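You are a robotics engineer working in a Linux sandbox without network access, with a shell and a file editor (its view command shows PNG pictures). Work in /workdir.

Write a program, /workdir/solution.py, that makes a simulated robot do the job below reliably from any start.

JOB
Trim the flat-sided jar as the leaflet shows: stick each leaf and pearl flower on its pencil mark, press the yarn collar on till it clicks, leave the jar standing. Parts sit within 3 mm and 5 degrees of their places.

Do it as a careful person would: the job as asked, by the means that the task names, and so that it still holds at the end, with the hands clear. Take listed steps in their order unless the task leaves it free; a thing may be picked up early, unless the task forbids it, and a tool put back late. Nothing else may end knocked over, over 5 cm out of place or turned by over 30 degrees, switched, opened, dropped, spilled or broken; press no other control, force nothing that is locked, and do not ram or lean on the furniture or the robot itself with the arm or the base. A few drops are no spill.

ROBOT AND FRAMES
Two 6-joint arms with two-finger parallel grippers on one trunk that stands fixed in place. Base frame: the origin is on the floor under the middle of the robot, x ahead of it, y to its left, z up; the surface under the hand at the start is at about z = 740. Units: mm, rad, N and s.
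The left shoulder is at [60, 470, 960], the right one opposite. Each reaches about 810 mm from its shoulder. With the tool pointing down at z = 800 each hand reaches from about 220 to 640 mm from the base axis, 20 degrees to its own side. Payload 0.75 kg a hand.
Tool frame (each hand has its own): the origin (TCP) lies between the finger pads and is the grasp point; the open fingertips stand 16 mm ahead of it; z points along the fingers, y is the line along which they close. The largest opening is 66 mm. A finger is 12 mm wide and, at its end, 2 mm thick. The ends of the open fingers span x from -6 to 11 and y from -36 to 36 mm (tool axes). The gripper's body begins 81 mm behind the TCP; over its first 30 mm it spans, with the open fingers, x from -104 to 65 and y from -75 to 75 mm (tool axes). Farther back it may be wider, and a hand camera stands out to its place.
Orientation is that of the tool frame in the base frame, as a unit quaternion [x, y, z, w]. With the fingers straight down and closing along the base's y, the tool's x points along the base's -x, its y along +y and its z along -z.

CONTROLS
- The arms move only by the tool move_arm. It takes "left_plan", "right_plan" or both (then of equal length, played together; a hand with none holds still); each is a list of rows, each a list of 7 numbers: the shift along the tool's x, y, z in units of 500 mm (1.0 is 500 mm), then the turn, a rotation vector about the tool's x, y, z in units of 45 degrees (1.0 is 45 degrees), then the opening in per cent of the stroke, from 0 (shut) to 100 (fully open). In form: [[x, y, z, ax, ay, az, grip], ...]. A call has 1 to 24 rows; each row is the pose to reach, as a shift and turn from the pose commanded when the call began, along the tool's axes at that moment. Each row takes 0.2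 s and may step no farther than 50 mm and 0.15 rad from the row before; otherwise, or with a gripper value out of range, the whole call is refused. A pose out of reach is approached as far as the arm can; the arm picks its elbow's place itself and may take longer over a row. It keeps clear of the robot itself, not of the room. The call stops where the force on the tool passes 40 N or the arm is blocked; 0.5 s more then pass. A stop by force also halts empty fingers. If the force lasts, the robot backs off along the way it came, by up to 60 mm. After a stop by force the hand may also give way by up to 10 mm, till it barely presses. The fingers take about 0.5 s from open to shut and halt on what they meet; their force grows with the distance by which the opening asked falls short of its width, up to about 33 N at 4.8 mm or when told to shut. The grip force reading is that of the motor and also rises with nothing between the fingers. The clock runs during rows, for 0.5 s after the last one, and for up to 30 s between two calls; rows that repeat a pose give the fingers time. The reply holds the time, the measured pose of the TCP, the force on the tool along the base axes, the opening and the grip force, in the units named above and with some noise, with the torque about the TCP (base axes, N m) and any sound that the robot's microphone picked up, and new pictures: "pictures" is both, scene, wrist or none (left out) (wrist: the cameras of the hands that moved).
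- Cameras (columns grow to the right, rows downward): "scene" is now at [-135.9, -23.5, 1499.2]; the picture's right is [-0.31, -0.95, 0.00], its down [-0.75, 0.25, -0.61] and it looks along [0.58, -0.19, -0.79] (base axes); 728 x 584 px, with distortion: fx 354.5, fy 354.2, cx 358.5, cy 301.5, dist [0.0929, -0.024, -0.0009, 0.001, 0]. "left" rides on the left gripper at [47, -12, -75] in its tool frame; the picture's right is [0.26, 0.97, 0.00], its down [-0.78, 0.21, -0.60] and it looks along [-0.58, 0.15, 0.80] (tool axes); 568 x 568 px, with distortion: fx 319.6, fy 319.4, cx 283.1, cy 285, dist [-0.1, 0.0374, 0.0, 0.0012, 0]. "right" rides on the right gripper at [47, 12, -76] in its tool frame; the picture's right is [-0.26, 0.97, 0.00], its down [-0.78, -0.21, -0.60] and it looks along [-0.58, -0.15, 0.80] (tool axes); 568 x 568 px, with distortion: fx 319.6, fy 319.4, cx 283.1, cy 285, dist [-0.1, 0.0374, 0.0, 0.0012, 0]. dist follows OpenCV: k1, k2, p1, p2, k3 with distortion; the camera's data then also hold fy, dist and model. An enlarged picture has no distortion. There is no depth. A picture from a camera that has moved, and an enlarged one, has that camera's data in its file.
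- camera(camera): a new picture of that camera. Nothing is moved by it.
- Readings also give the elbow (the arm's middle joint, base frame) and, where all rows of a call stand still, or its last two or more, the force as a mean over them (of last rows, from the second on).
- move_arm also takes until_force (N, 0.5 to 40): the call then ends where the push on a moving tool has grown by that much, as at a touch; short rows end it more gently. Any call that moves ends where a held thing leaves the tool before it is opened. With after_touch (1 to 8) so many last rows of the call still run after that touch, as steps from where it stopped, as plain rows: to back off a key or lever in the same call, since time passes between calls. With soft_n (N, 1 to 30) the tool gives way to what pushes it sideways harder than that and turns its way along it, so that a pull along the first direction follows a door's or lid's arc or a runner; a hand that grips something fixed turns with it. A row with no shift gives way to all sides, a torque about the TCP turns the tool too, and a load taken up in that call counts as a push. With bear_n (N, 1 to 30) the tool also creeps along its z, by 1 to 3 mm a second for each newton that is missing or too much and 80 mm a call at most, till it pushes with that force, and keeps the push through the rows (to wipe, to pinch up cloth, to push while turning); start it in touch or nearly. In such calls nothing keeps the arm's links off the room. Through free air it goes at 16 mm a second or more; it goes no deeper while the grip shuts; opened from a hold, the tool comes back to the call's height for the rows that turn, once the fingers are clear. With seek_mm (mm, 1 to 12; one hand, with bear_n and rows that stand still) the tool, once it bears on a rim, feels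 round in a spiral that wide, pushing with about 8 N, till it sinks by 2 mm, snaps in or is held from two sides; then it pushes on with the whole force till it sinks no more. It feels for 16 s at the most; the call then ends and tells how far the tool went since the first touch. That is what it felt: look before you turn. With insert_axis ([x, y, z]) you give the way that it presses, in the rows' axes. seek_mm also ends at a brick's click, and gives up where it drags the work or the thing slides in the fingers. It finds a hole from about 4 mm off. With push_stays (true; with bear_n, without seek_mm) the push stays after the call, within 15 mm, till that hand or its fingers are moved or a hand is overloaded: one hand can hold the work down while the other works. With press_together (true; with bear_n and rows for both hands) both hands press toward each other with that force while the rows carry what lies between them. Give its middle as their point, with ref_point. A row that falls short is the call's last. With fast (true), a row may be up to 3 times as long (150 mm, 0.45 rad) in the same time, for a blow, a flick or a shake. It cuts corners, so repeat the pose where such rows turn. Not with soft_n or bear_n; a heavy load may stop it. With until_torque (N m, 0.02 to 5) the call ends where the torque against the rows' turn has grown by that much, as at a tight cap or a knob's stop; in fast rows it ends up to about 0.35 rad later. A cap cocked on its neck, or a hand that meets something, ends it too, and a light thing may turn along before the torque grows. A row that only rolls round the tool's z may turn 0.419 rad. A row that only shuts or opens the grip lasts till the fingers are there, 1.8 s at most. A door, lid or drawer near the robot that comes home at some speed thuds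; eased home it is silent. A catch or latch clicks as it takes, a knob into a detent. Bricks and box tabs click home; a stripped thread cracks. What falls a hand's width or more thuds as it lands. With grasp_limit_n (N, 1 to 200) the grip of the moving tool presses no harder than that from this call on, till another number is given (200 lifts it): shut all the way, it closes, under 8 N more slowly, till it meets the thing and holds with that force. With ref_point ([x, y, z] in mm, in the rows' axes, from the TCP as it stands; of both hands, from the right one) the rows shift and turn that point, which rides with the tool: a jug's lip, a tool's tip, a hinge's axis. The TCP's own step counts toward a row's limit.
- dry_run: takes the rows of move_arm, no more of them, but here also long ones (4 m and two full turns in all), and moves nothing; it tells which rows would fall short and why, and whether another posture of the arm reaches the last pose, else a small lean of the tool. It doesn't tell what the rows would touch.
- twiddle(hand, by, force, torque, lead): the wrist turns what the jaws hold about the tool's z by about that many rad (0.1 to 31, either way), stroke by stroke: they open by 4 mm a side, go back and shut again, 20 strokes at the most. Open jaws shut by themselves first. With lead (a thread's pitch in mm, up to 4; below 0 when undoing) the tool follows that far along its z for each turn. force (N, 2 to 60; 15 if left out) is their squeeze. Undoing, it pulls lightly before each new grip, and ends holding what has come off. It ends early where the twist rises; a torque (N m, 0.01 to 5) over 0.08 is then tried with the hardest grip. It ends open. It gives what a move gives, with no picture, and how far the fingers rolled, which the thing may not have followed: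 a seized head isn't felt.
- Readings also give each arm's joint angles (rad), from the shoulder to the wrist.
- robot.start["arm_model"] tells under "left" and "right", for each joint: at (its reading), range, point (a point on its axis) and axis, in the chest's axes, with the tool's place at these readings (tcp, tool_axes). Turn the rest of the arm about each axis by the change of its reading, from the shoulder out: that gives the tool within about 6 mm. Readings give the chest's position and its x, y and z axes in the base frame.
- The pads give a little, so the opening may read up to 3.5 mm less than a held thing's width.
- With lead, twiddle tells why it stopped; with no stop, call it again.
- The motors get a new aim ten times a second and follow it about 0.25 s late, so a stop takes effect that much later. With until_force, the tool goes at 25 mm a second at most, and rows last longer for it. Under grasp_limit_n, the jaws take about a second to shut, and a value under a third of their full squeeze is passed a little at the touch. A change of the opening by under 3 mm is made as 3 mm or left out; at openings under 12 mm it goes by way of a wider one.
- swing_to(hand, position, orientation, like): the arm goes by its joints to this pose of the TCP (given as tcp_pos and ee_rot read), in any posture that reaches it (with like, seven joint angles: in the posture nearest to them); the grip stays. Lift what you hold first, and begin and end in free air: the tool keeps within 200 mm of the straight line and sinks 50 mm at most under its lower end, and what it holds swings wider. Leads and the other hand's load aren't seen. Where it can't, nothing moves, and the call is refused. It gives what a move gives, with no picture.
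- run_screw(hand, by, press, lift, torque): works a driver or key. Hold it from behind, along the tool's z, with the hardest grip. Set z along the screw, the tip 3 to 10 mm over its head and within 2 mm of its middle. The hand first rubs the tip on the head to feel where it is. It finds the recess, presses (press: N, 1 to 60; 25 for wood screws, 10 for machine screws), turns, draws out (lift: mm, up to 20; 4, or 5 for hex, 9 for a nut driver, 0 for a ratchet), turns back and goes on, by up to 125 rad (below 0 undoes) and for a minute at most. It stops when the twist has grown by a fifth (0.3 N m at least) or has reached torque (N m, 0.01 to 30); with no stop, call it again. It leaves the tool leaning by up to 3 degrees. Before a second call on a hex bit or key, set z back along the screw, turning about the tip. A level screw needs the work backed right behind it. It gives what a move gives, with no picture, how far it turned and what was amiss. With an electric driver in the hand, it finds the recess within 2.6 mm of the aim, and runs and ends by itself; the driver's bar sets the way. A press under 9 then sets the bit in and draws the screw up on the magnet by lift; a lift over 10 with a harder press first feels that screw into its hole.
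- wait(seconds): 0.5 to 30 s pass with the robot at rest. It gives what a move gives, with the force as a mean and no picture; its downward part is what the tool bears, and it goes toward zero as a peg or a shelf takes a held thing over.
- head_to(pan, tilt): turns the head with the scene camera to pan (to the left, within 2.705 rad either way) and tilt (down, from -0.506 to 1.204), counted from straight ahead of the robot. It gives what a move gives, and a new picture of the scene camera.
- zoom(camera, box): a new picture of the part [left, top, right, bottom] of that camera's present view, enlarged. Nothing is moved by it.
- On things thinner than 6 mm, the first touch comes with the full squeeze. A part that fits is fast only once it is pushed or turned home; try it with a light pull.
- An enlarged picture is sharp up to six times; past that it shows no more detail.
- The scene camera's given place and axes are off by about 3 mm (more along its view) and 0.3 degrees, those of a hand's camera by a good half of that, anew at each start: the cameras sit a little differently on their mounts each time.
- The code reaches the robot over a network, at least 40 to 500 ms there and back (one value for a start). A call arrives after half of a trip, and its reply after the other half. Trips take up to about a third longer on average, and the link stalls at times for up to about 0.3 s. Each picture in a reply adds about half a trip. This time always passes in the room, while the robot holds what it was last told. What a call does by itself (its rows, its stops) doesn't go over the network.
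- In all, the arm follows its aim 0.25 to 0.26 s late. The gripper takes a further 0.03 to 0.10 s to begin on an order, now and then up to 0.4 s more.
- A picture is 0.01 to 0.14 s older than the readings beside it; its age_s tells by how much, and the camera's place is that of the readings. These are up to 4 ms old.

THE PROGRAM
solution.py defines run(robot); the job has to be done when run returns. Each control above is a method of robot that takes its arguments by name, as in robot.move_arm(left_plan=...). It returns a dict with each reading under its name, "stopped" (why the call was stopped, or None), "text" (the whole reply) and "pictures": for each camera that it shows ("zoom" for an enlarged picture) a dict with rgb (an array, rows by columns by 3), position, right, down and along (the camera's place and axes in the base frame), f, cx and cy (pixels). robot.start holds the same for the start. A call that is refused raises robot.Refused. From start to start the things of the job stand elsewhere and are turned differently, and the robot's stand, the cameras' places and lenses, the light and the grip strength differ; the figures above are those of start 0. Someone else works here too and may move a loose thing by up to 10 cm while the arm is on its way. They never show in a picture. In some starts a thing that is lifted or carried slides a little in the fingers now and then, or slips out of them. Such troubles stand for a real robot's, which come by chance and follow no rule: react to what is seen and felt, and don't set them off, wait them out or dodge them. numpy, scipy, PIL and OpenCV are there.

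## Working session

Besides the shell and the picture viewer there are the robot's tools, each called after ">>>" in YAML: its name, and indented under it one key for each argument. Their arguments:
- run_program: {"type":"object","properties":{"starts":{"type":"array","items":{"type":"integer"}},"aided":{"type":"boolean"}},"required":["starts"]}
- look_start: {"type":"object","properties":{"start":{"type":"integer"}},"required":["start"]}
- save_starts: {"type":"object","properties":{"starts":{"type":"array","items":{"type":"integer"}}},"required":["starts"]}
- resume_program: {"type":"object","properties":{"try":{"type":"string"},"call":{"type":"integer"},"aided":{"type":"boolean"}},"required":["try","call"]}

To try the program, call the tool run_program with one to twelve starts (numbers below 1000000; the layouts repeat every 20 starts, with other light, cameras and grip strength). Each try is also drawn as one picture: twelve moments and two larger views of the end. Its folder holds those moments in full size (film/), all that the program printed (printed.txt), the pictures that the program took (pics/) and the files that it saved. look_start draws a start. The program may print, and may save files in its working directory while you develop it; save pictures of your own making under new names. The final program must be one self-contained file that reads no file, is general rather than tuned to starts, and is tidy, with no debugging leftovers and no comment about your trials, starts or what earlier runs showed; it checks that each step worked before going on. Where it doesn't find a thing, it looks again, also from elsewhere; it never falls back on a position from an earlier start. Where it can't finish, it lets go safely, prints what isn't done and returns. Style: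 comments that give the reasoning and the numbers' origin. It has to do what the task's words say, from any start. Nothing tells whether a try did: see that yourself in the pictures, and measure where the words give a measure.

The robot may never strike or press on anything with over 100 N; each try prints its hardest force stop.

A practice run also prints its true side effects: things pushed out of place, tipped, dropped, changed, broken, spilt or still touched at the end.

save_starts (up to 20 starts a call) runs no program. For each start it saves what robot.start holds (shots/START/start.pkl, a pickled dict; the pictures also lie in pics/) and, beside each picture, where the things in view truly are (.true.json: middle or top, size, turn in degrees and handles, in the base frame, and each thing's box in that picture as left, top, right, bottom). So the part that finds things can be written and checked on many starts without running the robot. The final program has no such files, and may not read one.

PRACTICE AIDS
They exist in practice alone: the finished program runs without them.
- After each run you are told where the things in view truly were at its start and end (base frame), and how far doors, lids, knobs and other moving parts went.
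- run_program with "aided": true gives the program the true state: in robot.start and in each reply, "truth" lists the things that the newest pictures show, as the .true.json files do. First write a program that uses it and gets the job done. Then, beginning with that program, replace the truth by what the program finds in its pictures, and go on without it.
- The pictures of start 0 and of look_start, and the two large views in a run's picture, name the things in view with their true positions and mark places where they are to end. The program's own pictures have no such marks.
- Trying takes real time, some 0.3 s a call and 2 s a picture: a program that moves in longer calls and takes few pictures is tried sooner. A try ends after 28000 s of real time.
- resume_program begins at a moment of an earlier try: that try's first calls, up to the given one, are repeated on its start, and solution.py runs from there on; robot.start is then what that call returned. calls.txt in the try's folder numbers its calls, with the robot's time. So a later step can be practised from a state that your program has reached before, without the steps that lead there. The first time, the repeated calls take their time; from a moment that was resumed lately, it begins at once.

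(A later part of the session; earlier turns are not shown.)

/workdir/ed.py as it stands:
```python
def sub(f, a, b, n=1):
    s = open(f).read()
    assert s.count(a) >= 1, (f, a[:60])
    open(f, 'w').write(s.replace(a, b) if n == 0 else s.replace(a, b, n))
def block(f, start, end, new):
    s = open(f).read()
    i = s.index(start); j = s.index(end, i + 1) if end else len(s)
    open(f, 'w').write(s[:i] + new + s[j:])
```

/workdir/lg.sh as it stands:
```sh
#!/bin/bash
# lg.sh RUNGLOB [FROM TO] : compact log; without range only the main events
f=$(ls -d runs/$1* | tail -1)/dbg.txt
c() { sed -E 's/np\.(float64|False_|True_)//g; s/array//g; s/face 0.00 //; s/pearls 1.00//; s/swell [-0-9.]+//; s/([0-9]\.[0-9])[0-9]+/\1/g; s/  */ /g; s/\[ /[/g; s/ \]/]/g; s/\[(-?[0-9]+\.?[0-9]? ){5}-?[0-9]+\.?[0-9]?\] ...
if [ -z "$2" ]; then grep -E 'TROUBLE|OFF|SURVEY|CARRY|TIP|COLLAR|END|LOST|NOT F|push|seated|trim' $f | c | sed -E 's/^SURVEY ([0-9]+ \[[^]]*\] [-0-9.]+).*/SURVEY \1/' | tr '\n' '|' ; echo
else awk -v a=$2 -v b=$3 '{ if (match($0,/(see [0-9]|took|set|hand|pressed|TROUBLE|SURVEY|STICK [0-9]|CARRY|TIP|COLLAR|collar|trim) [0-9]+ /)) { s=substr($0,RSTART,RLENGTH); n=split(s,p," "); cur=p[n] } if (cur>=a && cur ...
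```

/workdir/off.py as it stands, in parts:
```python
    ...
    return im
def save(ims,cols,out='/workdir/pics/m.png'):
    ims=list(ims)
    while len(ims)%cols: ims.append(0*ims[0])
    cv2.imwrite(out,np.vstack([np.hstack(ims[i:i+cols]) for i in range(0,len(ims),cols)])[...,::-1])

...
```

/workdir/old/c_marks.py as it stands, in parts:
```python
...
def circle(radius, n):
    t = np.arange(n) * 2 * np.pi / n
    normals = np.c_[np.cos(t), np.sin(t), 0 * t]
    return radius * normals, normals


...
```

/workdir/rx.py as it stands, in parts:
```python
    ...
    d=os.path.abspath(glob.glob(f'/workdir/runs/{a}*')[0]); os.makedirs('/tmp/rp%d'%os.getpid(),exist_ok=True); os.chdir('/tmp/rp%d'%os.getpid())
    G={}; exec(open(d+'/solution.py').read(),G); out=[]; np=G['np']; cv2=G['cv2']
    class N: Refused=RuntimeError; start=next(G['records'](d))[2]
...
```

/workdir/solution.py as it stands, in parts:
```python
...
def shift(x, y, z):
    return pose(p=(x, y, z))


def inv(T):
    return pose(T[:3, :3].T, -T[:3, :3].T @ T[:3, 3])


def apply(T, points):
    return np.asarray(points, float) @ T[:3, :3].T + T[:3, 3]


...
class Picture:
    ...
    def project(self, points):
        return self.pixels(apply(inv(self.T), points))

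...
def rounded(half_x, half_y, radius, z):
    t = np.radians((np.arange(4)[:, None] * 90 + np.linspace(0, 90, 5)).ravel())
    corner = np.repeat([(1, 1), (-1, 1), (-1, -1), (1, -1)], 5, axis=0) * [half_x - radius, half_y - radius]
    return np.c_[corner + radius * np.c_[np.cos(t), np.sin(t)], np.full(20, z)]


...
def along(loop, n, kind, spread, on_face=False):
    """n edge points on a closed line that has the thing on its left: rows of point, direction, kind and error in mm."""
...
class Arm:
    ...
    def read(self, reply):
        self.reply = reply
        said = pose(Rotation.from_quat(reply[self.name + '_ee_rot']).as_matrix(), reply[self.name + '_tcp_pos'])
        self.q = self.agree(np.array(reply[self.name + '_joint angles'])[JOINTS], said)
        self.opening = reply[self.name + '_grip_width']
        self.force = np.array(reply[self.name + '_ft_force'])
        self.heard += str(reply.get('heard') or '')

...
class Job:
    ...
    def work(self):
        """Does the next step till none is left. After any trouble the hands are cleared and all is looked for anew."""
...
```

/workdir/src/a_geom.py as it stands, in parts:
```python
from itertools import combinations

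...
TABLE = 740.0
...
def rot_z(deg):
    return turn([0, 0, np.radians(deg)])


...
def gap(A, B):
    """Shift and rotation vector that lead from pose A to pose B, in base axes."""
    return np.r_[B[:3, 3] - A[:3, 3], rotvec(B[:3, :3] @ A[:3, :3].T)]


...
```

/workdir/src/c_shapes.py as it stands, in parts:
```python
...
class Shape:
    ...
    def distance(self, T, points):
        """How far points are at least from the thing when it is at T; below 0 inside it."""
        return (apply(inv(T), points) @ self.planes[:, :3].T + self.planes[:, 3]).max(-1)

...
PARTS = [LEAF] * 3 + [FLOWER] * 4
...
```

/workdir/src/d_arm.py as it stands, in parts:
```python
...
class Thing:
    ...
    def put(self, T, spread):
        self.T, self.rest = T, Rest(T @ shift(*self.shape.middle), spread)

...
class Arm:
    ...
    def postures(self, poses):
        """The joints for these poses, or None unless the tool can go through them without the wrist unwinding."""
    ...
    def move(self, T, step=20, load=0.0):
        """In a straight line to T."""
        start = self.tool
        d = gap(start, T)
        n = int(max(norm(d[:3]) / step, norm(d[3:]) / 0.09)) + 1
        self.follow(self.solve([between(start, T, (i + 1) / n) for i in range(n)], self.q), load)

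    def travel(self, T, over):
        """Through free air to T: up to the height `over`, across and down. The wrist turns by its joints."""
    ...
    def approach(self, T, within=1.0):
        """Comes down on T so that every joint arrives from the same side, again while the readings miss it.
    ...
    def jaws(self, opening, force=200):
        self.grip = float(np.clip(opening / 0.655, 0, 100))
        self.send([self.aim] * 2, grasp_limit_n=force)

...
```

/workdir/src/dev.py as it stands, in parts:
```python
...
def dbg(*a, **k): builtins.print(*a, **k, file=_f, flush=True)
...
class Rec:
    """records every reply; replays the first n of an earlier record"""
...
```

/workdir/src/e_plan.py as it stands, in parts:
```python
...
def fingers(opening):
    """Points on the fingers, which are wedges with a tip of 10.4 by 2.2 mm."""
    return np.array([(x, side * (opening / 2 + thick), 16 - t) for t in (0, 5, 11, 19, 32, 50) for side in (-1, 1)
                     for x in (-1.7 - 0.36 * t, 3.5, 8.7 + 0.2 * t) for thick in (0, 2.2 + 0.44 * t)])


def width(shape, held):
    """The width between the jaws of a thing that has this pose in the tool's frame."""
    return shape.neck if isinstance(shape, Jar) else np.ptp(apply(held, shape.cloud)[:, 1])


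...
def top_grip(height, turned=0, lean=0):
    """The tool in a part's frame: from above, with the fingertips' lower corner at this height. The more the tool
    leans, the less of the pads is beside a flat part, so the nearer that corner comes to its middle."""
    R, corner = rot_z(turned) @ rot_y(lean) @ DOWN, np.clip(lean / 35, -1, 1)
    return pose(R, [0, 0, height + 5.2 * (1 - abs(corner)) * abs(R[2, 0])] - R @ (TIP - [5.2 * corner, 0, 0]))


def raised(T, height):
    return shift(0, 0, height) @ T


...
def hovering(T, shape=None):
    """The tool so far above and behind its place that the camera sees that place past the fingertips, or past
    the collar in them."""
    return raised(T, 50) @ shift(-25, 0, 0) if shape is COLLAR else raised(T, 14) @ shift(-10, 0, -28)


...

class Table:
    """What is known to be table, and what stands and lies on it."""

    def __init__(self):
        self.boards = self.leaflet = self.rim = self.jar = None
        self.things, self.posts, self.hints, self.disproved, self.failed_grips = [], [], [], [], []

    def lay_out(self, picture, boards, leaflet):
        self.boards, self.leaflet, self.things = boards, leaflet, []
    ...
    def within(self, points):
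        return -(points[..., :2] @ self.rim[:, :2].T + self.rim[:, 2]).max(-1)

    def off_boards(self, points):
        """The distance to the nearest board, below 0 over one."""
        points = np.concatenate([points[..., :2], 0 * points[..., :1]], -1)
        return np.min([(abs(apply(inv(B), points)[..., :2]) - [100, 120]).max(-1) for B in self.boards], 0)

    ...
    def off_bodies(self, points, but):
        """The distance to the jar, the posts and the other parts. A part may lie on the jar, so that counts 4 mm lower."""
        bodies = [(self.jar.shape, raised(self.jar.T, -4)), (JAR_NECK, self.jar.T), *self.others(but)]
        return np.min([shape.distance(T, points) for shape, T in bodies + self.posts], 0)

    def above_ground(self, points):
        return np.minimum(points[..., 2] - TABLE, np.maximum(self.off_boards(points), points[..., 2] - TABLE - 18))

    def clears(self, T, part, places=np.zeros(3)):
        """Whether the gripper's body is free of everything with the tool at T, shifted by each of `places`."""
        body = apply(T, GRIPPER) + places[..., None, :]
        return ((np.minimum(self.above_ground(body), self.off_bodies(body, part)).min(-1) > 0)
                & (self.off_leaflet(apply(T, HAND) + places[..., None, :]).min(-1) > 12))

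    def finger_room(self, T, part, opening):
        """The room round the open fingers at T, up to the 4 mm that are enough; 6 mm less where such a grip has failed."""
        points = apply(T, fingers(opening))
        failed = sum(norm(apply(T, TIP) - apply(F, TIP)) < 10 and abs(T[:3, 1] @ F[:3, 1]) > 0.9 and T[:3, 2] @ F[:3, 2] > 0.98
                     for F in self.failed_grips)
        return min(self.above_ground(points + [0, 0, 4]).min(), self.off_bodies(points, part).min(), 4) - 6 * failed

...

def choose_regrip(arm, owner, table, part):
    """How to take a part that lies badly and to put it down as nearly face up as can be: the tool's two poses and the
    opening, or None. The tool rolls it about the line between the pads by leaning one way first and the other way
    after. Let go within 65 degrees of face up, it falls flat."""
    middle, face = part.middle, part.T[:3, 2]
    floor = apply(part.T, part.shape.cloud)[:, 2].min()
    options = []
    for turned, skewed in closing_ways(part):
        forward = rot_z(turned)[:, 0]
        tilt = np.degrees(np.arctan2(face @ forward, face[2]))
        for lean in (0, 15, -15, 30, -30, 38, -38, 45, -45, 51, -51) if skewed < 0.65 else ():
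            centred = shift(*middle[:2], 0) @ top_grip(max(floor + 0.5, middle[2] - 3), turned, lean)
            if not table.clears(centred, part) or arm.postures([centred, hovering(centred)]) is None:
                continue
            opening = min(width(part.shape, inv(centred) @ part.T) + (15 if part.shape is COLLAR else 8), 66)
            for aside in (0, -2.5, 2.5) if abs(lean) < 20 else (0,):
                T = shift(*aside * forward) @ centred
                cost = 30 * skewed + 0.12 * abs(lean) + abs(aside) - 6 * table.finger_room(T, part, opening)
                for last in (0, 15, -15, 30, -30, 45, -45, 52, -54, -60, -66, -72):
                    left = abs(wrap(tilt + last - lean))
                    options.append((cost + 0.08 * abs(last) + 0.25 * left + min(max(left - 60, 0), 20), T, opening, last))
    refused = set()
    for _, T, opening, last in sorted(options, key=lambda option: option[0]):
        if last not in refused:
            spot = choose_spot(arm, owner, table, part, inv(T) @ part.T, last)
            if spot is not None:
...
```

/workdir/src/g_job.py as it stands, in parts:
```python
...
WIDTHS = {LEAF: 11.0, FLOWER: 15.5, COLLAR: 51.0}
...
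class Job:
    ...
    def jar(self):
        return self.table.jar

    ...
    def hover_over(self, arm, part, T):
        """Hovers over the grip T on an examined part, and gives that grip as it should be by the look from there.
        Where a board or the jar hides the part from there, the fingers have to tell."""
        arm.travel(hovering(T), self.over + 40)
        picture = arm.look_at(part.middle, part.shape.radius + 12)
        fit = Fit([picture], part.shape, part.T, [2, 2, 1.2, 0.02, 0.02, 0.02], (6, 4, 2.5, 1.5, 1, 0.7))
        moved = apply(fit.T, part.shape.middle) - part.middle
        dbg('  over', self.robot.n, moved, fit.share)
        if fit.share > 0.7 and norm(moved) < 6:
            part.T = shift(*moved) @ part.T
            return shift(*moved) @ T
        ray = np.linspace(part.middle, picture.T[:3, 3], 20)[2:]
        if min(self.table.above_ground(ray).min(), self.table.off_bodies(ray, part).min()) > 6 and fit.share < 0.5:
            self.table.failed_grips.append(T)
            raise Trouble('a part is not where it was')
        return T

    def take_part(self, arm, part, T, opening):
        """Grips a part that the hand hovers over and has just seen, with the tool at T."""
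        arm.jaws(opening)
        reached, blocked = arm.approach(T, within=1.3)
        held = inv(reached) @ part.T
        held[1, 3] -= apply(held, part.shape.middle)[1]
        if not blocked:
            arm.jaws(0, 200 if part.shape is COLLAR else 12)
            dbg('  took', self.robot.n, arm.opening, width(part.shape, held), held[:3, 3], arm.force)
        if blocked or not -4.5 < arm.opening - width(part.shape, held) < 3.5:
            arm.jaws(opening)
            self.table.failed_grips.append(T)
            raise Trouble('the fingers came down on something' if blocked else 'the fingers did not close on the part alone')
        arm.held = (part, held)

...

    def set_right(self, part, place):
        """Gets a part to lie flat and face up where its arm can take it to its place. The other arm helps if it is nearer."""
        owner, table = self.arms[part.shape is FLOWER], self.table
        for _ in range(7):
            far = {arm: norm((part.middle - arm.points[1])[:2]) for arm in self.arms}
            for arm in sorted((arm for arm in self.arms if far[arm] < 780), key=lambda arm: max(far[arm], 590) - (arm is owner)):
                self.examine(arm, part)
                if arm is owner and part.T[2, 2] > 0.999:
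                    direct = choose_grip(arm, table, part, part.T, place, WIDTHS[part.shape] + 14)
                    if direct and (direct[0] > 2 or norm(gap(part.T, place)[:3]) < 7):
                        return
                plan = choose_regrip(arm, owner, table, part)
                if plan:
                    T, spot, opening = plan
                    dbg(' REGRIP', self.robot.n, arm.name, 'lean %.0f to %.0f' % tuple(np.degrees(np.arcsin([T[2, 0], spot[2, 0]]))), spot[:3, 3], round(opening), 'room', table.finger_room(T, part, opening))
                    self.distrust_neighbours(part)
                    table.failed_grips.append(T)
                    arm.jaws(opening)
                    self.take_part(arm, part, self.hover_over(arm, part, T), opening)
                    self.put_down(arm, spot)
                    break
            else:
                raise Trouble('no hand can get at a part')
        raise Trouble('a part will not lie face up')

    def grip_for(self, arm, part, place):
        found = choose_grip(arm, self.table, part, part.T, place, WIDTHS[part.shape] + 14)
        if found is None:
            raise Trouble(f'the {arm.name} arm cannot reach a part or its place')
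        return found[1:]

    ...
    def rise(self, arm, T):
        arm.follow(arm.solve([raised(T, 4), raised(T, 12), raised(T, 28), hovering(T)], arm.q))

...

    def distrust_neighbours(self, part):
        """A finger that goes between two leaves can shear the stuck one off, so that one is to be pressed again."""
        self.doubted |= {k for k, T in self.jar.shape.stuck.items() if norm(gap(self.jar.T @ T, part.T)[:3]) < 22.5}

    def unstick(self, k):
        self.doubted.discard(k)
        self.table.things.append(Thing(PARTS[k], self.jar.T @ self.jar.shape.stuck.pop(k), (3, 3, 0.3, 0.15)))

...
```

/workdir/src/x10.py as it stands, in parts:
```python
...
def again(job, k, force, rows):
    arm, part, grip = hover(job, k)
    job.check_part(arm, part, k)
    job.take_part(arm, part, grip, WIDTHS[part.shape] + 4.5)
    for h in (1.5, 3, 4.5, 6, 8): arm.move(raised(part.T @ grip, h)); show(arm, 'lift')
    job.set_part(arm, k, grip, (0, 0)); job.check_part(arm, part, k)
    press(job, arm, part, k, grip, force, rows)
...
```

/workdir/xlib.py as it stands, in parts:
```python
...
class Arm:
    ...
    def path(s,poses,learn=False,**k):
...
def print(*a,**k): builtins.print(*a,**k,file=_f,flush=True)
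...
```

View /workdir/runs/067_start146/film.png

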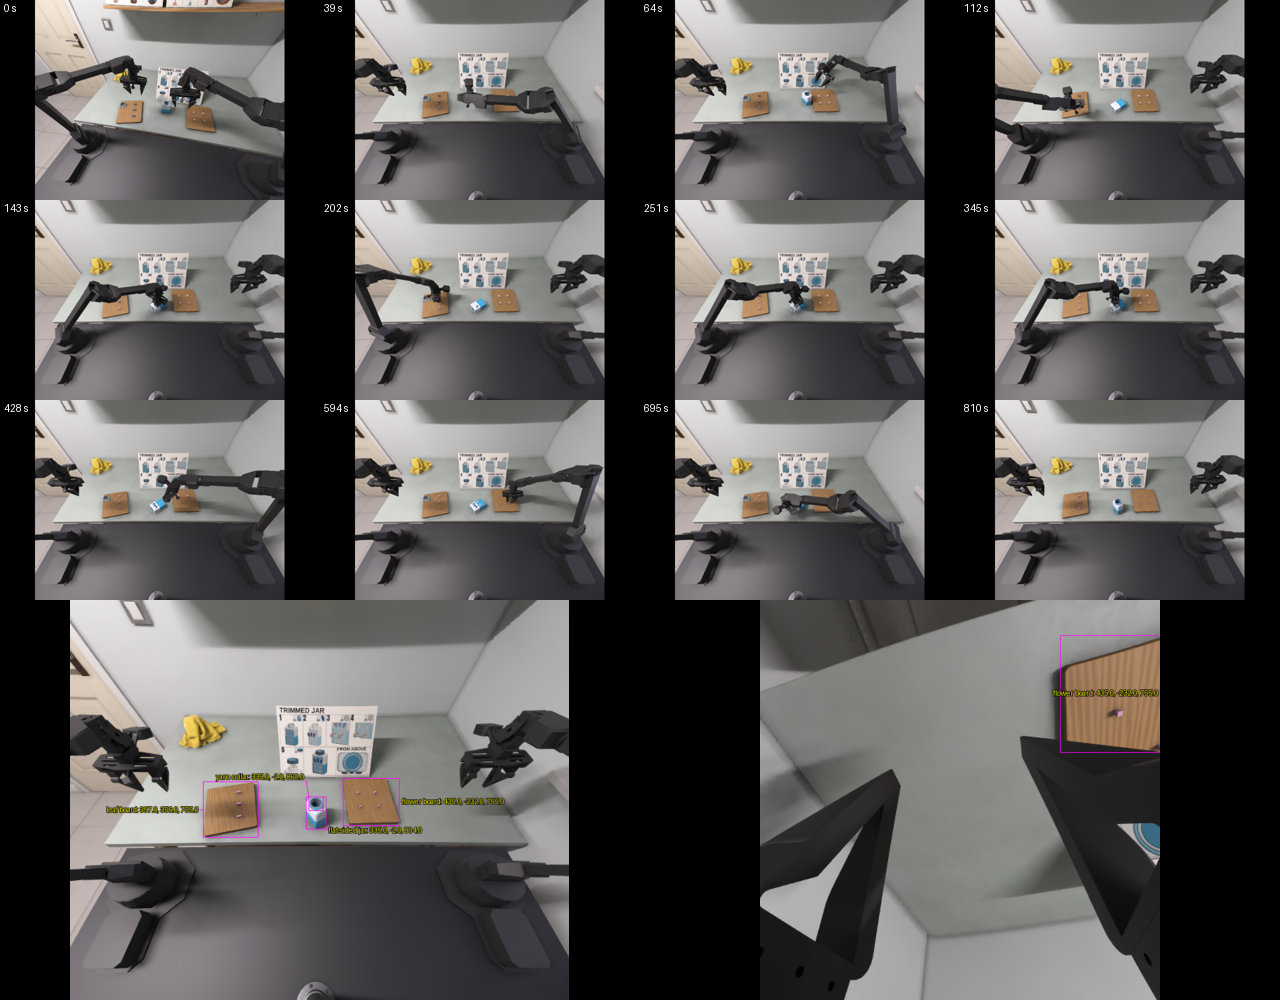

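```bash
cd /workdir; for s in 144 156 157; do n=$(grep TROUBLE runs/067_start$s/dbg.txt | awk '{print $2}'); echo "== $s $n"; W=160 ./lg.sh 067_start$s $((n-12)) $((n+30)) | grep -v "option\|loose?\|jar?\| fit \|look " | head -24; done
```

```text
== 144 371
 took 370 0.0 50.4 [2.2 0. 11.8] [-3.3 1.8 0.8]
True
TROUBLE 371 the fingers did not close on the part alone
SURVEY 376 [370.5 -28.6 740.] 38.6 True [(0, [506.0, 237.0, 766.0])]
 see 0 378 miss [8.0 1.5 0.5 -0.1 0.0 -0.6] sd [6.0 6.0 0.7] chi 3 share 0.9 face 0.9 
 trim 378 [(0, (1.0), 1.0), (2, (0.9), 1.0), (1, (1.0), 1.0), (3, (0.9), (0.0)), (4, (0.9), (0.0)), (5, (0.9), (0.1)), (6, (0.9), (0.0))]
COLLAR 378 651.3
 see 0 381 miss [6.6 6.6 1.8 -0.1 -0.0 -0.1] sd [6.1 6.0 0.8] chi 5 share 0.8 
 EXAMINED 388 left 0 [509.3 244.0 766.] [-0. 0. 1.] -4 1.2 3 [-0.2 6.0]
 over 392 [-0.4 -0.3 -0.3] 1.0
 approach [1.2 0.6 1.3] [0.0 0.0 -0.1] [1.1 0.3 1.7]
 approach [0.6 -0.3 0.3] [0.0 -0.0 0.0] [0.3 -0.2 1.]
 took 396 49.3 50.4 [4.2 0. 13.3] [-1. 1. 3.2]
 in hand 398 (([-0.6, -0.0, -0.0, -0.1, 0.3, 9.4]), (1.0))
 see 0 398 miss [0.3 -0.2 -1.0 0.0 -0. 0.0] sd [1.1 1.1 0.7] chi 0 share 1.0 
 approach [-0.2 -0.4 -0.2] [0.0 0.0 0.1] [-0.7 -0.6 2.9]
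 on neck [-0.1 -0.1 -0.0] [1. -1.5 6.4] 
 push 12 19.5 [365.4 -2.5 872.9] snap
== 156 384
 see 0 372 miss [-1.6 0.2 0.9 0.2 0.0 -0.6] sd [1.1 1.0 0.7] chi 3 share 0.9 
 EXAMINED 380 left 0 [510.1 358.3 766.] [-0. 0. 1.] -2 1.2 3 [-4.9 2.9]
 over 384 [-0.1 -1.0 -0.0] 0.0
True
TROUBLE 384 a part is not where it was
SURVEY 389 [338.7 -29.2 740.] 22.0 False [(0, [430.0, 318.0, 766.0])]
 see 0 391 miss [3.7 -1.3 0.3 -0.0 0.0 -0.4] sd [6.0 6.0 0.7] chi 1 share 0.9 face 0.9 
 trim 391 [(0, (1.0), 1.0), (2, (0.9), 1.0), (1, (1.0), 1.0), (3, (0.9), (0.0)), (4, (0.9), (0.0)), (5, (0.9), (0.0)), (6, (0.9), (0.0))]
COLLAR 391 681.4
 see 0 394 miss [3.2 2.0 1.9 -0.0 -0.1 0.1] sd [6.0 6.0 0.8] chi 4 share 1.0 
 EXAMINED 401 left 0 [431.1 320.9 766.] [-0. 0. 1.] -0 1.2 3 [-0.5 3.1]
 over 405 [-0.6 -0.1 -0.7] 1.0
 approach [1.0 -0.2 0.1] [-0.1 0.0 -0.0] [0.7 -0.3 1.8]
 took 408 49.0 50.4 [4.4 0. 13.1] [1.9 -0.2 9.6]
 in hand 410 (([-1.0, 0.6, -0.1, 0.1, 0.5, 7.5]), (1.0))
 see 0 410 miss [1. 0.7 -0.5 -0. 0. -0.5] sd [1.0 1. 0.7] chi 2 share 1.0 
 approach [1.0 -0.2 -3.4] [0.0 0.0 -0.0] [1.4 -1.7 2.1]
 approach [0.1 0.0 -1.0] [-0.1 0.0 0.0] [-0.6 -0.6 1.8]
 on neck [0.8 -0.2 0.4] [1. -2. 4.1] 
 push 12 18.0 [337.7 -6.0 874.0] 
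 push 18 25.9 [337.7 -6.3 873.4] snap
== 157 294
 pressed 283 [((14.5), ([-0.0, -0.5, -0.4])), ((17.2), ([0.7, -0.4, -0.5])), ((14.0), ([1.1, -0.6, -0.4])), ((13.1), ([0.5, -0.1, -0.5]))]
 see 2 285 miss [-0.1 -0.4 -0.3 0. -0. 0.1] sd [0.8 0.7 0.7] chi 0 share 1.0 pearls 0.1
 see 0 285 miss [-0.0 -0.3 0.3 -0. 0.0 -0.2] sd [3.1 3.1 0.7] chi 0 share 1.0 face 0.9 
 OFF 5 [-0.4 -0.1 -0.0] 0.9
STICK 6 285 534.0
 see 2 288 miss [-1.2 -0.3 2.8 0.0 -0. 1.3] sd [6.0 6.0 6.0] chi 0 share 0.9 pearls 0.1
 see 2 290 miss [-0.3 -2.2 -0.2 -0. -0. -0.1] sd [2.1 3.2 3.6] chi 1 share 0.9 pearls 0.1
 level 769.7
 approach [-0.0 -0.2 0.0] [-0.0 -0.0 0.1] [-0.3 0.4 1.7]
 took 293 14.3 15.2 [3.3 0. 16.5] [0.5 0.4 4.1]
True
TROUBLE 294 the right arm fell short: stopped in row 7 (right hand): the held thing left the tool; the commanded pose is now the measured one
SURVEY 301 [405.4 -59.1 790.] 37.6 True [(0, [571.0, 319.0, 779.0]), (2, [505.0, -285.0, 766.0])]
STICK 6 301 562.1
 see 0 303 miss [-0.8 -3.1 0.3 -0.1 0.2 0.1] sd [6.0 6.0 0.8] chi 1 share 1.0 face 0.9 
 face? [((0.9), (0.2)), ((0.7), (0.2)), ((0.5), (0.1))]
 EXAMINED 309 right 2 [515.1 -291.1 760.8] [-0. 0. 1.] 3 1.1 3 [0. 0.]
 see 2 312 miss [0.7 0.3 -2. 0. -0. 28.5] sd [3.1 3.1 2.0] chi 0 share 1.0 pearls 0.1
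 level 757.8
 approach [0.4 -0.2 -0.5] [-0.0 0.1 -0.0] [0.1 0.4 1.6]
 took 315 14.3 15.2 [3.1 -0.0 15.9] [-1.7 -0.8 7.1]
 see 0 317 miss [0.9 0.7 0.5 0.0 0.0 -0.2] sd [0.9 0.9 0.7] chi 2 share 1.0 face 0.9 
 approach [0.9 -0.5 0.3] [0.0 0.0 0.1] [1.3 0.8 1.5]
 approach [-0.2 0.8 -0.4] [-0.0 0.0 0.1] [0.8 0.2 2.]
```

```bash
cd /workdir; cat mk.sh src/x6.py src/x13.py; python3 - <<'E'
from ed import *
f='src/e_plan.py'
sub(f,"""            for aside in (0, -2.5, 2.5) if abs(lean) < 20 else (0,):
                T = shift(*aside * forward) @ centred
""","""            for aside in (0, -2.5, 2.5, -4.5, 4.5, -6.5, 6.5):
                T = shift(*aside * forward) @ centred
                if aside and on_pads(T, middle) < 1.2:
                    continue
""")
sub(f,"""def width(shape, held):""",'''def on_pads(T, point):
    """How far a point between the jaws is inside the outline of the pads."""
    x, _, z = apply(inv(T), point)
    return min(16 - z, x + 1.7 + 0.36 * (16 - z), 8.7 + 0.2 * (16 - z) - x)


def width(shape, held):''')
E
cat > t4.py <<'E'
# replay 066_start136 up to choose_regrip and show the options
import glob,os,sys
d=os.path.abspath('runs/066_start136'); os.makedirs('/tmp/t4',exist_ok=True); os.chdir('/tmp/t4')
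G={}; exec(open(d+'/solution.py').read(),G)
class N: Refused=RuntimeError
rob=G['Rec'](N(),d,10**6); J=G['Job'](rob)
class Stop(BaseException): pass
def cr(*a): G['ARGS']=a; raise Stop
G['choose_regrip']=cr
pics=[]; old=G['Arm'].look_at
def la(s,*a): p=old(s,*a); pics.append(p); return p
G['Arm'].look_at=la
try: J.work()
except Stop: pass
exec(open('/workdir/src/e_plan.py').read().replace('class Table','class Table2'),G)
globals().update(G); import builtins; print=builtins.print
arm,owner,table,part=ARGS
T,spot,opening=G['choose_regrip'](*ARGS)
print(rob.n,np.degrees(np.arcsin([T[2,0],spot[2,0]])),opening,table.finger_room(T,part,opening),apply(inv(T),part.middle),G['on_pads'](T,part.middle))
ims=[]
for p in pics[-4:]:
    im=cv2.resize(p.rgb,(400,400)); k=400/p.rgb.shape[0]
    for u in p.project(apply(table.boards[1],along(rounded(100,120,8,18),400,0,0)[:,:3])): cv2.circle(im,tuple((u*k).astype(int)),1,(0,255,0),-1)
    for u in p.project(apply(T,fingers(opening))[:36]): cv2.circle(im,tuple((u*k).astype(int)),2,(255,0,0),-1)
    ims.append(im)
cv2.imwrite('/workdir/pics/m.png',np.hstack(ims)[...,::-1])
E
python3 t4.py
```

```text
#!/bin/bash
cd /workdir; cat src/[a-w]_*.py src/dev.py src/$1.py > solution.py; python3 -m pyflakes solution.py 2>/dev/null | head; python3 -c "import ast;ast.parse(open('solution.py').read())"
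def run(robot):
    Job(Rec(robot)).work()
def run(robot):
    rng = np.random.default_rng(int(abs(robot.start['left_tcp_pos'][0]) * 10) + SEED)
    dropped = set()
    def drop(job, arm, key, goal):
        if key in dropped or arm.tool[2, 3] > TABLE + 58: return
        dropped.add(key)
        a = arm.tool
        for _ in range(50):
            f = 0.02 if rng.random() < 0.25 else rng.uniform(0, 0.95)
            p = a[:3, 3] + (goal - a[:3, 3]) * f; p[2] = rng.uniform(850, 875) + 50 * (key == 'collar')
            T = pose(rot_z(rng.uniform(0, 360)) @ rot_y(rng.uniform(-75, -40) if key != 'collar' else rng.uniform(-50, 20)) @ DOWN, p)
            if arm.postures([T]) is not None and job.table.clears(T, None): break
        arm.travel(T, p[2] + 15)
        arm.jaws(66)
        dbg('INJECT', job.robot.n, key, p)
        raise Trouble('injected')
    set_part, look_with, examine = Job.set_part, Job.look_with, Job.examine
    def my_set(job, arm, k, grip, aside):
        try: drop(job, arm, k, (job.jar.T @ MARKS[k])[:3, 3])
        except Trouble:
            arm.held = None; raise
        set_part(job, arm, k, grip, aside)
    take_part = Job.take_part
    def my_take(job, arm, part, T, opening):
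        take_part(job, arm, part, T, opening)
        if part.shape is COLLAR and part.T[2, 2] > .999:
            try: drop(job, arm, 'collar', job.jar.middle)
            except Trouble:
                arm.held = None; raise
    def my_examine(job, arm, part):
        try: examine(job, arm, part)
        finally:
            r = job.robot.camera(camera=arm.name) if 'truth' in robot.start else {}
            for t in r.get('truth', []):
                if norm(np.array(t.get('centre', [0, 0, 0])) - part.middle) < 25 and 'board' not in t['name']:
                    dbg(' TRUE', {k: v for k, v in t.items() if k not in ('box', 'size', 'handles')})
    Job.set_part, Job.take_part, Job.examine = my_set, my_take, my_examine
    Job(Rec(robot)).work()
SEED = 0
Looking again: the right arm fell short: stopped in row 10 (right hand): the held thing left the tool; the commanded pose is now the measured one
Looking again: a part has come off the jar
380 [  0. -66.] 35.66641264565977 -0.5223302846576416 [-1.  0. 13.] 1.7800000000000569
```

View /workdir/pics/m.png

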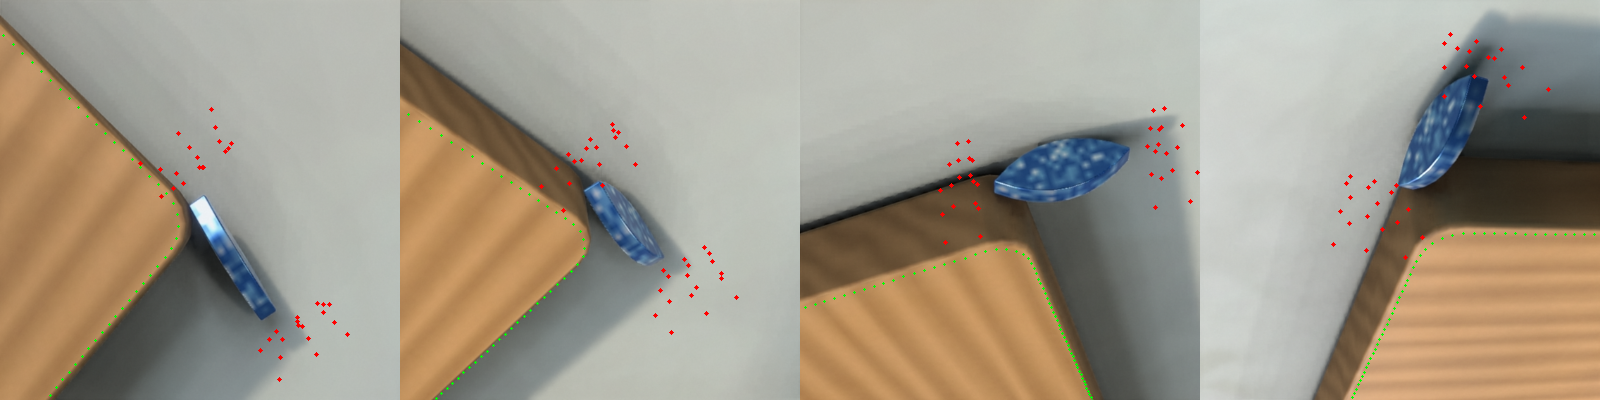

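```bash
cd /workdir; python3 - <<'E'
from ed import *
f='src/e_plan.py'
sub(f,"for t in (0, 5, 11, 19, 32, 50) for side","for t in (*range(0, 21, 3), 25, 35, 50) for side")
sub(f,"""        return min(self.above_ground(points + [0, 0, 4]).min(), self.off_bodies(points, part).min(), 4) - 6 * failed""",
"""        ground = self.above_ground(points + [0, 0, 4]) if points[:, 2].min() > TABLE + 16 else self.off_walls(points)
        return min(ground.min(), self.off_bodies(points, part).min(), 4) - 6 * failed""")
sub(f,"""    def above_ground(self, points):
        return np.minimum(points[..., 2] - TABLE, np.maximum(self.off_boards(points), points[..., 2] - TABLE - 18))
""","""    def off_walls(self, points):
        return np.maximum(self.off_boards(points) - 1, points[..., 2] - TABLE - 18)

    def above_ground(self, points):
        return np.minimum(points[..., 2] - TABLE, self.off_walls(points))
""")
s=open('t4.py').read().replace("class Table2'),G)","class Table2'),G); G['ARGS'][2].__class__=G['Table2']").replace("[:36]","[:84]")
open('t4.py','w').write(s)
E
python3 t4.py
```

```text
Looking again: the right arm fell short: stopped in row 10 (right hand): the held thing left the tool; the commanded pose is now the measured one
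Looking again: a part has come off the jar
380 [ 0. 52.] 35.66641264565977 -1.6356936293806257 [ 8.  0. 13.] 1.299999999999999
```

View /workdir/pics/m.png

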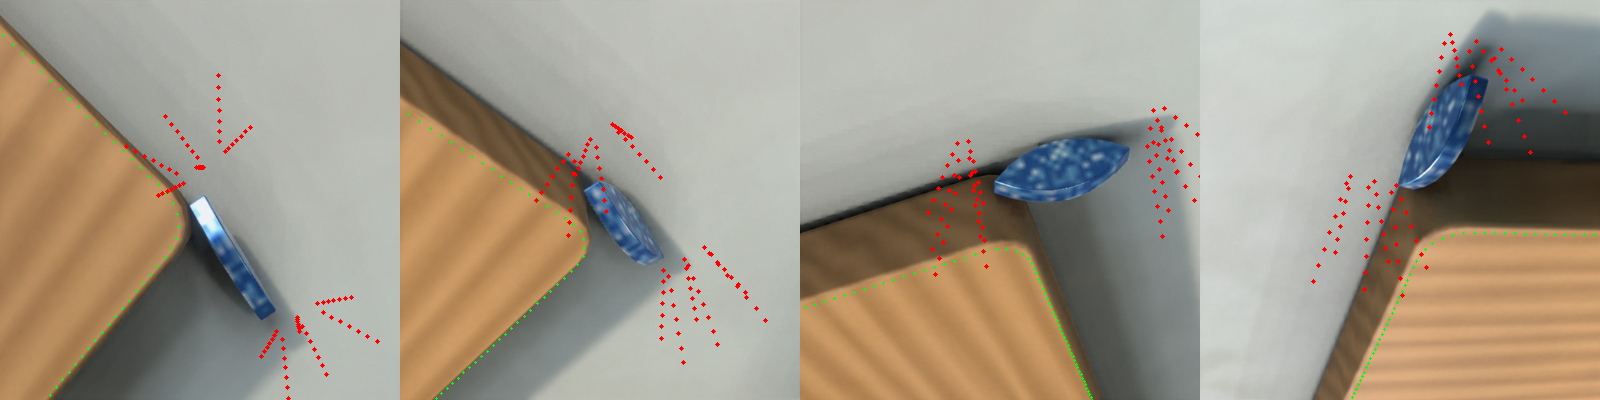

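```bash
cd /workdir; cat >> t4.py <<'E'
middle=part.middle; floor=apply(part.T,part.shape.cloud)[:,2].min()
for turned,sk in G['closing_ways'](part):
  if sk>.65: continue
  for lean in (0,8,-8,15,-15,30,-30):
    c=shift(*middle[:2],0)@top_grip(max(floor+.5,middle[2]-3),turned,lean); f=rot_z(turned)[:,0]
    print(round(turned),lean,table.clears(c,part),arm.postures([c,hovering(c)]) is not None,' '.join('%.1f/%.1f'%(table.finger_room(shift(*a*f)@c,part,35.6),G['on_pads'](shift(*a*f)@c,middle)) for a in (-8.5,-6.5,-4.5,-2.5,0,2.5,4.5,6.5,8.5)))
E
python3 t4.py | tail -14
```

```text
155 0 True True -11.7/-2.2 -10.6/-0.2 -9.2/1.8 -7.3/3.0 -5.4/3.0 -3.5/3.0 -1.6/1.3 -0.3/-0.7 1.7/-2.7
155 8 True True -12.5/-2.8 -11.1/-0.9 -9.3/1.0 -7.5/2.8 -5.1/2.4 -2.9/2.1 -1.1/1.8 0.8/-0.1 2.6/-2.1
155 -8 True True -11.4/-1.9 -9.8/0.2 -8.8/1.8 -6.9/2.1 -5.4/2.4 -4.0/2.4 -2.1/0.5 -1.1/-1.4 0.9/-3.3
155 15 True True -12.8/-3.1 -11.4/-1.3 -10.0/0.4 -8.0/2.1 -5.6/2.2 -3.2/1.5 -1.2/1.0 0.7/0.5 2.7/-1.4
155 -15 True True -11.0/-1.4 -10.0/0.5 -8.4/1.0 -7.3/1.5 -5.4/2.2 -4.3/1.7 -2.3/-0.1 -1.7/-2.0 0.2/-3.8
155 30 True False -10.6/-3.0 -10.3/-1.6 -10.3/-0.2 -9.2/1.2 -6.8/2.3 -4.3/1.0 -2.4/0.0 -0.4/-1.0 1.5/-2.0
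155 -30 True True -10.9/-2.0 -9.5/-1.0 -8.6/0.0 -7.6/1.0 -6.3/2.3 -4.7/0.6 -4.0/-0.9 -2.8/-2.5 -1.7/-4.0
-25 0 True True -0.5/-2.2 -1.6/-0.2 -3.5/1.8 -4.4/3.0 -6.5/3.0 -8.2/3.0 -9.5/1.3 -11.0/-0.7 -12.1/-2.7
-25 8 True True -1.4/-2.8 -2.0/-0.9 -3.9/1.0 -4.4/2.8 -6.8/2.4 -7.8/2.1 -9.7/1.8 -10.2/-0.1 -11.5/-2.1
-25 -8 True True 0.9/-1.9 -1.0/0.2 -2.3/1.8 -4.2/2.1 -6.0/2.4 -7.8/2.4 -9.8/0.5 -11.1/-1.4 -12.5/-3.3
-25 15 True True -2.0/-3.1 -2.4/-1.3 -4.1/0.4 -5.0/2.1 -6.7/2.2 -7.7/1.5 -9.3/1.0 -10.3/0.5 -11.3/-1.4
-25 -15 True True 1.6/-1.4 -0.1/0.5 -2.0/1.0 -3.7/1.5 -6.1/2.2 -8.3/1.7 -10.0/-0.1 -11.4/-2.0 -12.8/-3.8
-25 30 True True -3.2/-3.0 -4.8/-1.6 -5.2/-0.2 -6.3/1.2 -7.3/2.3 -8.8/1.0 -9.3/0.0 -10.3/-1.0 -11.4/-2.0
-25 -30 True True 1.5/-2.0 -0.4/-1.0 -2.4/0.0 -4.3/1.0 -6.8/2.3 -9.2/0.6 -10.3/-0.9 -10.3/-2.5 -10.6/-4.0
```

```bash
cd /workdir; for f in runs/0{39,6[567]}*/dbg.txt; do grep -H "REGRIP" $f | sed -E 's/runs\/(...)_start([0-9]+).*REGRIP ([0-9]+) (.)[a-z]+ lean ([-0-9]+) to ([-0-9]+).*\] ([0-9]+) room ([-0-9]+\.?[0-9]?).*/\1_\2 \4 \5>\6 w\7 r\8/'; done | tr '\n' '|'; ls runs | grep -E "^03[678]" | tr '\n' ' '
```

```text
039_101 l 0>-45 w65 r4|039_106 r 0>0 w36 r4|039_106 r 0>52 w36 r-0.7|039_106 r 0>0 w19 r4|039_112 r 38>-66 w19 r4|039_112 r 0>0 w19 r4|039_112 r 0>0 w19 r4|039_112 l 0>-30 w65 r4|039_114 l 0>-45 w65 r4|039_117 l 0>-30 w65 r4|065_21 l 0>45 w65 r4|066_131 r 30>-60 w36 r4|066_131 r 0>0 w19 r4|066_131 r 0>0 w19 r4|066_131 l 0>-30 w65 r4|066_132 l 0>-30 w65 r4|066_136 r -15>52 w36 r-1.4|066_136 r 0>52 w36 r-0.9|066_136 r -30>52 w36 r-3.0|066_136 r -15>-66 w36 r0.1|066_136 r -45>45 w36 r-5.2|066_136 r 15>-72 w19 r2.7|066_136 r 0>-72 w19 r1.3|067_151 l 0>-45 w65 r4|067_152 l 0>-30 w65 r4|067_154 l 0>-45 w65 r4|067_157 l 0>30 w65 r4|036_start102 037_start100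 037_start101 038_start100 038_start102 038_start103 038_start105 
```

```bash
cd /workdir; for f in runs/03[678]*/dbg.txt; do echo -n "$(echo $f | cut -c6-17): "; grep "REGRIP\|TROUBLE\|INJECT\|^END" $f | sed -E 's/.*REGRIP ([0-9]+) (.)[a-z]+ lean ([-0-9]+) to ([-0-9]+).*\] ([0-9]+) room ([-0-9]+\.?[0-9]?).*/w\5r\6/; s/^INJECT [0-9]+ ([0-9a-z]+).*/\n  I\1/; /injected/d; s/TROUBLE [0-9]+ //; s/^END.*/END/' | tr '\n' '|' | cut -c1-900; echo; tail -1 $(dirname $f)/printed.txt; done
```

```text
036_start102: 
STUCK
037_start100: |  I0|w25r-3.9|a part is not where it was|w25r-8.2|a part is not where it was|w23r-14.7|a part is not where it was|w25r-21.5|a part is not where it was|w25r-26.1|a part is not where it was|w25r-32.2|a part is not where it was|w19r-10.2|the fingers came down on something|w25r-38.0|a part is not where it was|END|

Not done: leaf 1, leaf 2, leaf 3, flower 4, flower 5, flower 6, flower 7, the collar
037_start101: |  I0|w36r4|w36r4|the left arm fell short: out of reach||  I1||  I2|w19r4|w19r1.8|the fingers came down on something|w36r1.7|the fingers came down on something|w19r-2||  I3|w23r1.2|the fingers came down on something|w23r1.2|the fingers came down on something|w23r1.4|the fingers came down on something|w23r0.9|the fingers came down on something|w23r-4.2|the fingers came down on something|w23r-4.7|the fingers came down on something|w23r1.4|the fingers came down on something|w23r-4.8|the fingers came down on something|END|

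Not done: flower 4, flower 5, flower 6, flower 7, the collar
038_start100: |  I0|w19r4|a pose is out of the left arm's reach|w19r4|a pose is out of the left arm's reach|w19r4|a pose is out of the left arm's reach|w19r4|a pose is out of the left arm's reach|w19r4|a pose is out of the left arm's reach|w19r4|a pose is out of the left arm's reach|w19r4|a pose is out of the left arm's reach|w19r4|a pose is out of the left arm's reach|END|

Not done: leaf 1, leaf 2, leaf 3, flower 4, flower 5, flower 6, flower 7, the collar
038_start102: |  I0||  I1|w24r4|a part is not where it was|w23r2.8|a part is not where it was|w36r4||  I2|w19r3.8||  I3|w23r4|a part is not where it was|a part is not where it was|a part is not where it was|a part is not where it was|a part is not where it was|a part is not where it was|a part is not where it was|a part is not where it was|END|

Not done: flower 4, flower 5, flower 6, flower 7, the collar
038_start103: |  I0||  I1|w19r4||  I2||  I3||  I4|w23r4|the fingers came down on something|w23r3.7|w23r4|w23r4||  I5||  I6|no hand can get at a part|no hand can get at a part|no hand can get at a part|no hand can get at a part|no hand can get at a part|no hand can get at a part|no hand can get at a part|no hand can get at a part|END|

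Not done: flower 7, the collar
038_start105: |  I0|w36r4||  I1|w36r4||  I2||  I3||  I4|w23r2.6|the right arm fell short: out of reach|w23r2.5|a part is not where it was|w23r0.8|a part is not where it was|w23r4|a part is not where it was|w23r0.8|a part is not where it was|w23r3.7|a part is not where it was|w23r1.7|a part is not where it was|w23r3.7|a part is not where it was|END|

Not done: flower 5, flower 6, flower 7, the collar
```

```bash
cd /workdir; cat >> src/e_plan.py <<'E'


def choose_nudge(arm, table, part):
    """A stroke of the shut fingertips, 30 mm long, that pushes a cornered part toward open ground: the tool's poses at
    its two ends, or None."""
    cloud = apply(part.T, part.shape.cloud)
    floor, options = cloud[:, 2].min(), []
    for way in range(0, 360, 20) if floor < TABLE + 45 else ():
        forward, across, _ = rot_z(way).T
        ahead = part.middle + 20 * forward
        free = min(abs(table.off_boards(ahead)), table.off_bodies(ahead, part), table.within(ahead), 20)
        for share, turned in product((0, -0.6, 0.6), range(0, 360, 90)):
            start = (((cloud - part.middle) @ forward).min() - 9) * forward + share * ((cloud - part.middle) @ across).max() * across
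            stroke = [shift(*(part.middle + start + gone * forward)[:2], 0) @ top_grip(floor + 1.5, way + turned) for gone in (0, 10, 20, 30)]
            room = min(table.finger_room(T, part, 0) for T in stroke)
            if room > 1:
                options.append((abs(share) - room - 0.3 * free, stroke[0], stroke[-1]))
    for _, start, end in sorted(options, key=lambda option: option[0]):
        if table.clears(start, part) and table.clears(end, part) and arm.postures([hovering(start), start, end]) is not None:
            return start, end
    return None
E
python3 - <<'E'
from ed import *
sub('src/a_geom.py','import combinations','import combinations, product')
f='src/g_job.py'
sub(f,"""                plan = choose_regrip(arm, owner, table, part)
                if plan:
                    T, spot, opening = plan
""","""                T, spot, opening = choose_regrip(arm, owner, table, part) or (None, None, None)
                stroke = (T is None or table.finger_room(T, part, opening) < 0) and choose_nudge(arm, table, part)
                if stroke:
                    self.nudge(arm, part, *stroke)
                    break
                if T is not None:
""")
sub(f,"""                    self.distrust_neighbours(part)
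                    table.failed_grips.append(T)
""","""                    table.failed_grips.append(T)
""")
sub(f,"""    def set_right(self, part, place):""",'''    def nudge(self, arm, part, start, end):
        dbg(' NUDGE', self.robot.n, arm.name, start[:3, 3], end[:3, 3], self.table.finger_room(start, part, 0))
        self.table.failed_grips.append(start)
        arm.jaws(0)
        arm.travel(hovering(start), self.over + 40)
        _, blocked = arm.approach(start, within=1.3)
        if not blocked:
            arm.move(end, step=4)
            part.put(shift(*gap(start, end)[:3] / 2) @ part.T, (10, 10, 3, 0.5))
        arm.move(raised(arm.tool, 30), step=10)
        arm.jaws(66)

    def set_right(self, part, place):''')
sub(f,"""            self.distrust_neighbours(part)
            fetched""","""            fetched""")
sub(f,"""        self.distrust_neighbours(part)
        self.rise(arm, T)""","""        self.distrust_neighbours(T, WIDTHS[part.shape] + 4.5)
        self.rise(arm, T)""")
sub(f,"""        arm.jaws(opening)
        reached, blocked = arm.approach(T, within=1.3)""","""        arm.jaws(opening)
        self.distrust_neighbours(T, opening)
        reached, blocked = arm.approach(T, within=1.3)""")
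block(f,"    def distrust_neighbours","    def unstick",'''    def distrust_neighbours(self, T, opening):
        """A finger that goes between two leaves can shear the stuck one off, so that one is to be pressed again."""
        points = apply(inv(self.jar.T) @ T, fingers(opening))
        self.doubted |= {k for k, there in self.jar.shape.stuck.items() if PARTS[k].distance(there, points).min() < 6}
        dbg('  doubted', [(k, round(PARTS[k].distance(there, points).min(), 1)) for k, there in self.jar.shape.stuck.items()][-3:])

''')
E
grep -n "distrust" src/g_job.py; sed -n '/def distrust/,/def press_part/p' src/g_job.py
cat >> t4.py <<'E'
import time; t=time.time(); s=G['choose_nudge'](arm,table,part); print(time.time()-t)
ims=[]
for p in pics[-4:]:
    im=cv2.resize(p.rgb,(400,400)); k=400/p.rgb.shape[0]
    for T,c in zip(s,((255,0,0),(255,255,0))):
      for u in p.project(apply(T,fingers(0))[:24]): cv2.circle(im,tuple((u*k).astype(int)),2,c,-1)
    ims.append(im)
cv2.imwrite('/workdir/pics/m.png',np.hstack(ims)[...,::-1])
E
sed -i "s/^exec(open('\/workdir\/src\/e_plan.py')/import itertools; G['product']=itertools.product; &/" t4.py; python3 t4.py | tail -1
```

```text
302:        self.distrust_neighbours(T, opening)
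424:        self.distrust_neighbours(T, WIDTHS[part.shape] + 4.5)
483:    def distrust_neighbours(self, T, opening):
    def distrust_neighbours(self, T, opening):
        """A finger that goes between two leaves can shear the stuck one off, so that one is to be pressed again."""
        points = apply(inv(self.jar.T) @ T, fingers(opening))
        self.doubted |= {k for k, there in self.jar.shape.stuck.items() if PARTS[k].distance(there, points).min() < 6}
        dbg('  doubted', [(k, round(PARTS[k].distance(there, points).min(), 1)) for k, there in self.jar.shape.stuck.items()][-3:])

    def unstick(self, k):
        self.doubted.discard(k)
        self.table.things.append(Thing(PARTS[k], self.jar.T @ self.jar.shape.stuck.pop(k), (3, 3, 0.3, 0.15)))

    def press_part(self, arm, part, k, grip):
0.7841958999633789
```

View /workdir/pics/m.png

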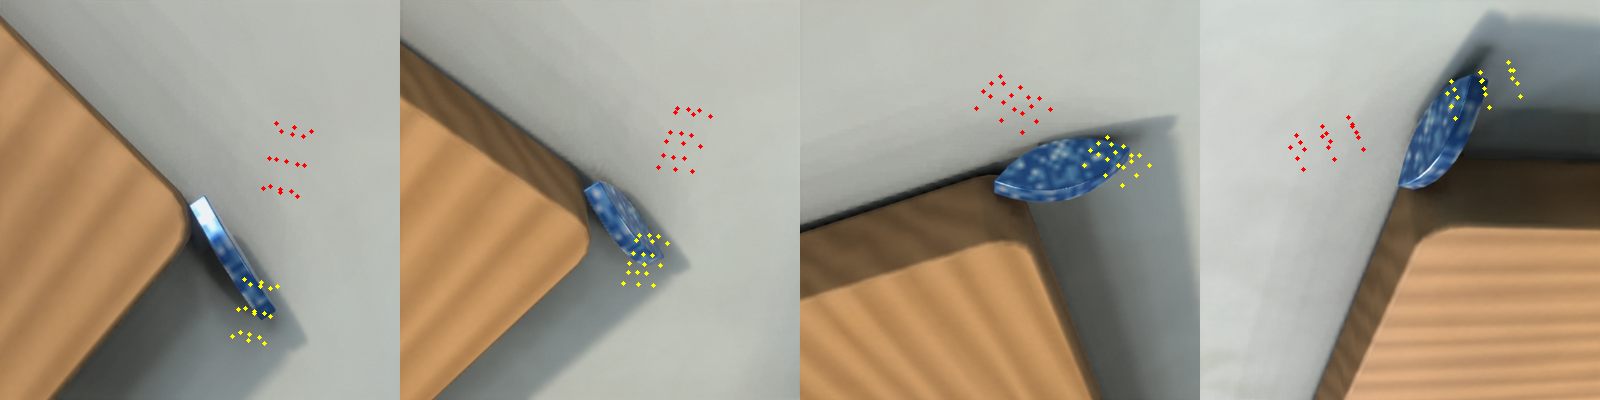

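```bash
cd /workdir; cat > mk136.py <<'E'
import glob
s=''
for f in sorted(glob.glob('old/src_066/[a-w]_*.py')):
    n=f.split('/')[-1]
    s+=open('src/'+n if n in('a_geom.py','e_plan.py') else f).read()
s+=open('src/dev.py').read()
new=open('src/g_job.py').read()
s+='\nclass Job2(Job):\n'+new[new.index('    def nudge'):new.index('    def grip_for')]
s+="""
def run(robot):
    Job2(Rec(robot, '/workdir/runs/066_start136', 367)).work()
"""
open('solution.py','w').write(s)
E
python3 mk136.py; python3 -m pyflakes solution.py
```

```text
python3.13: No module named pyflakes
```

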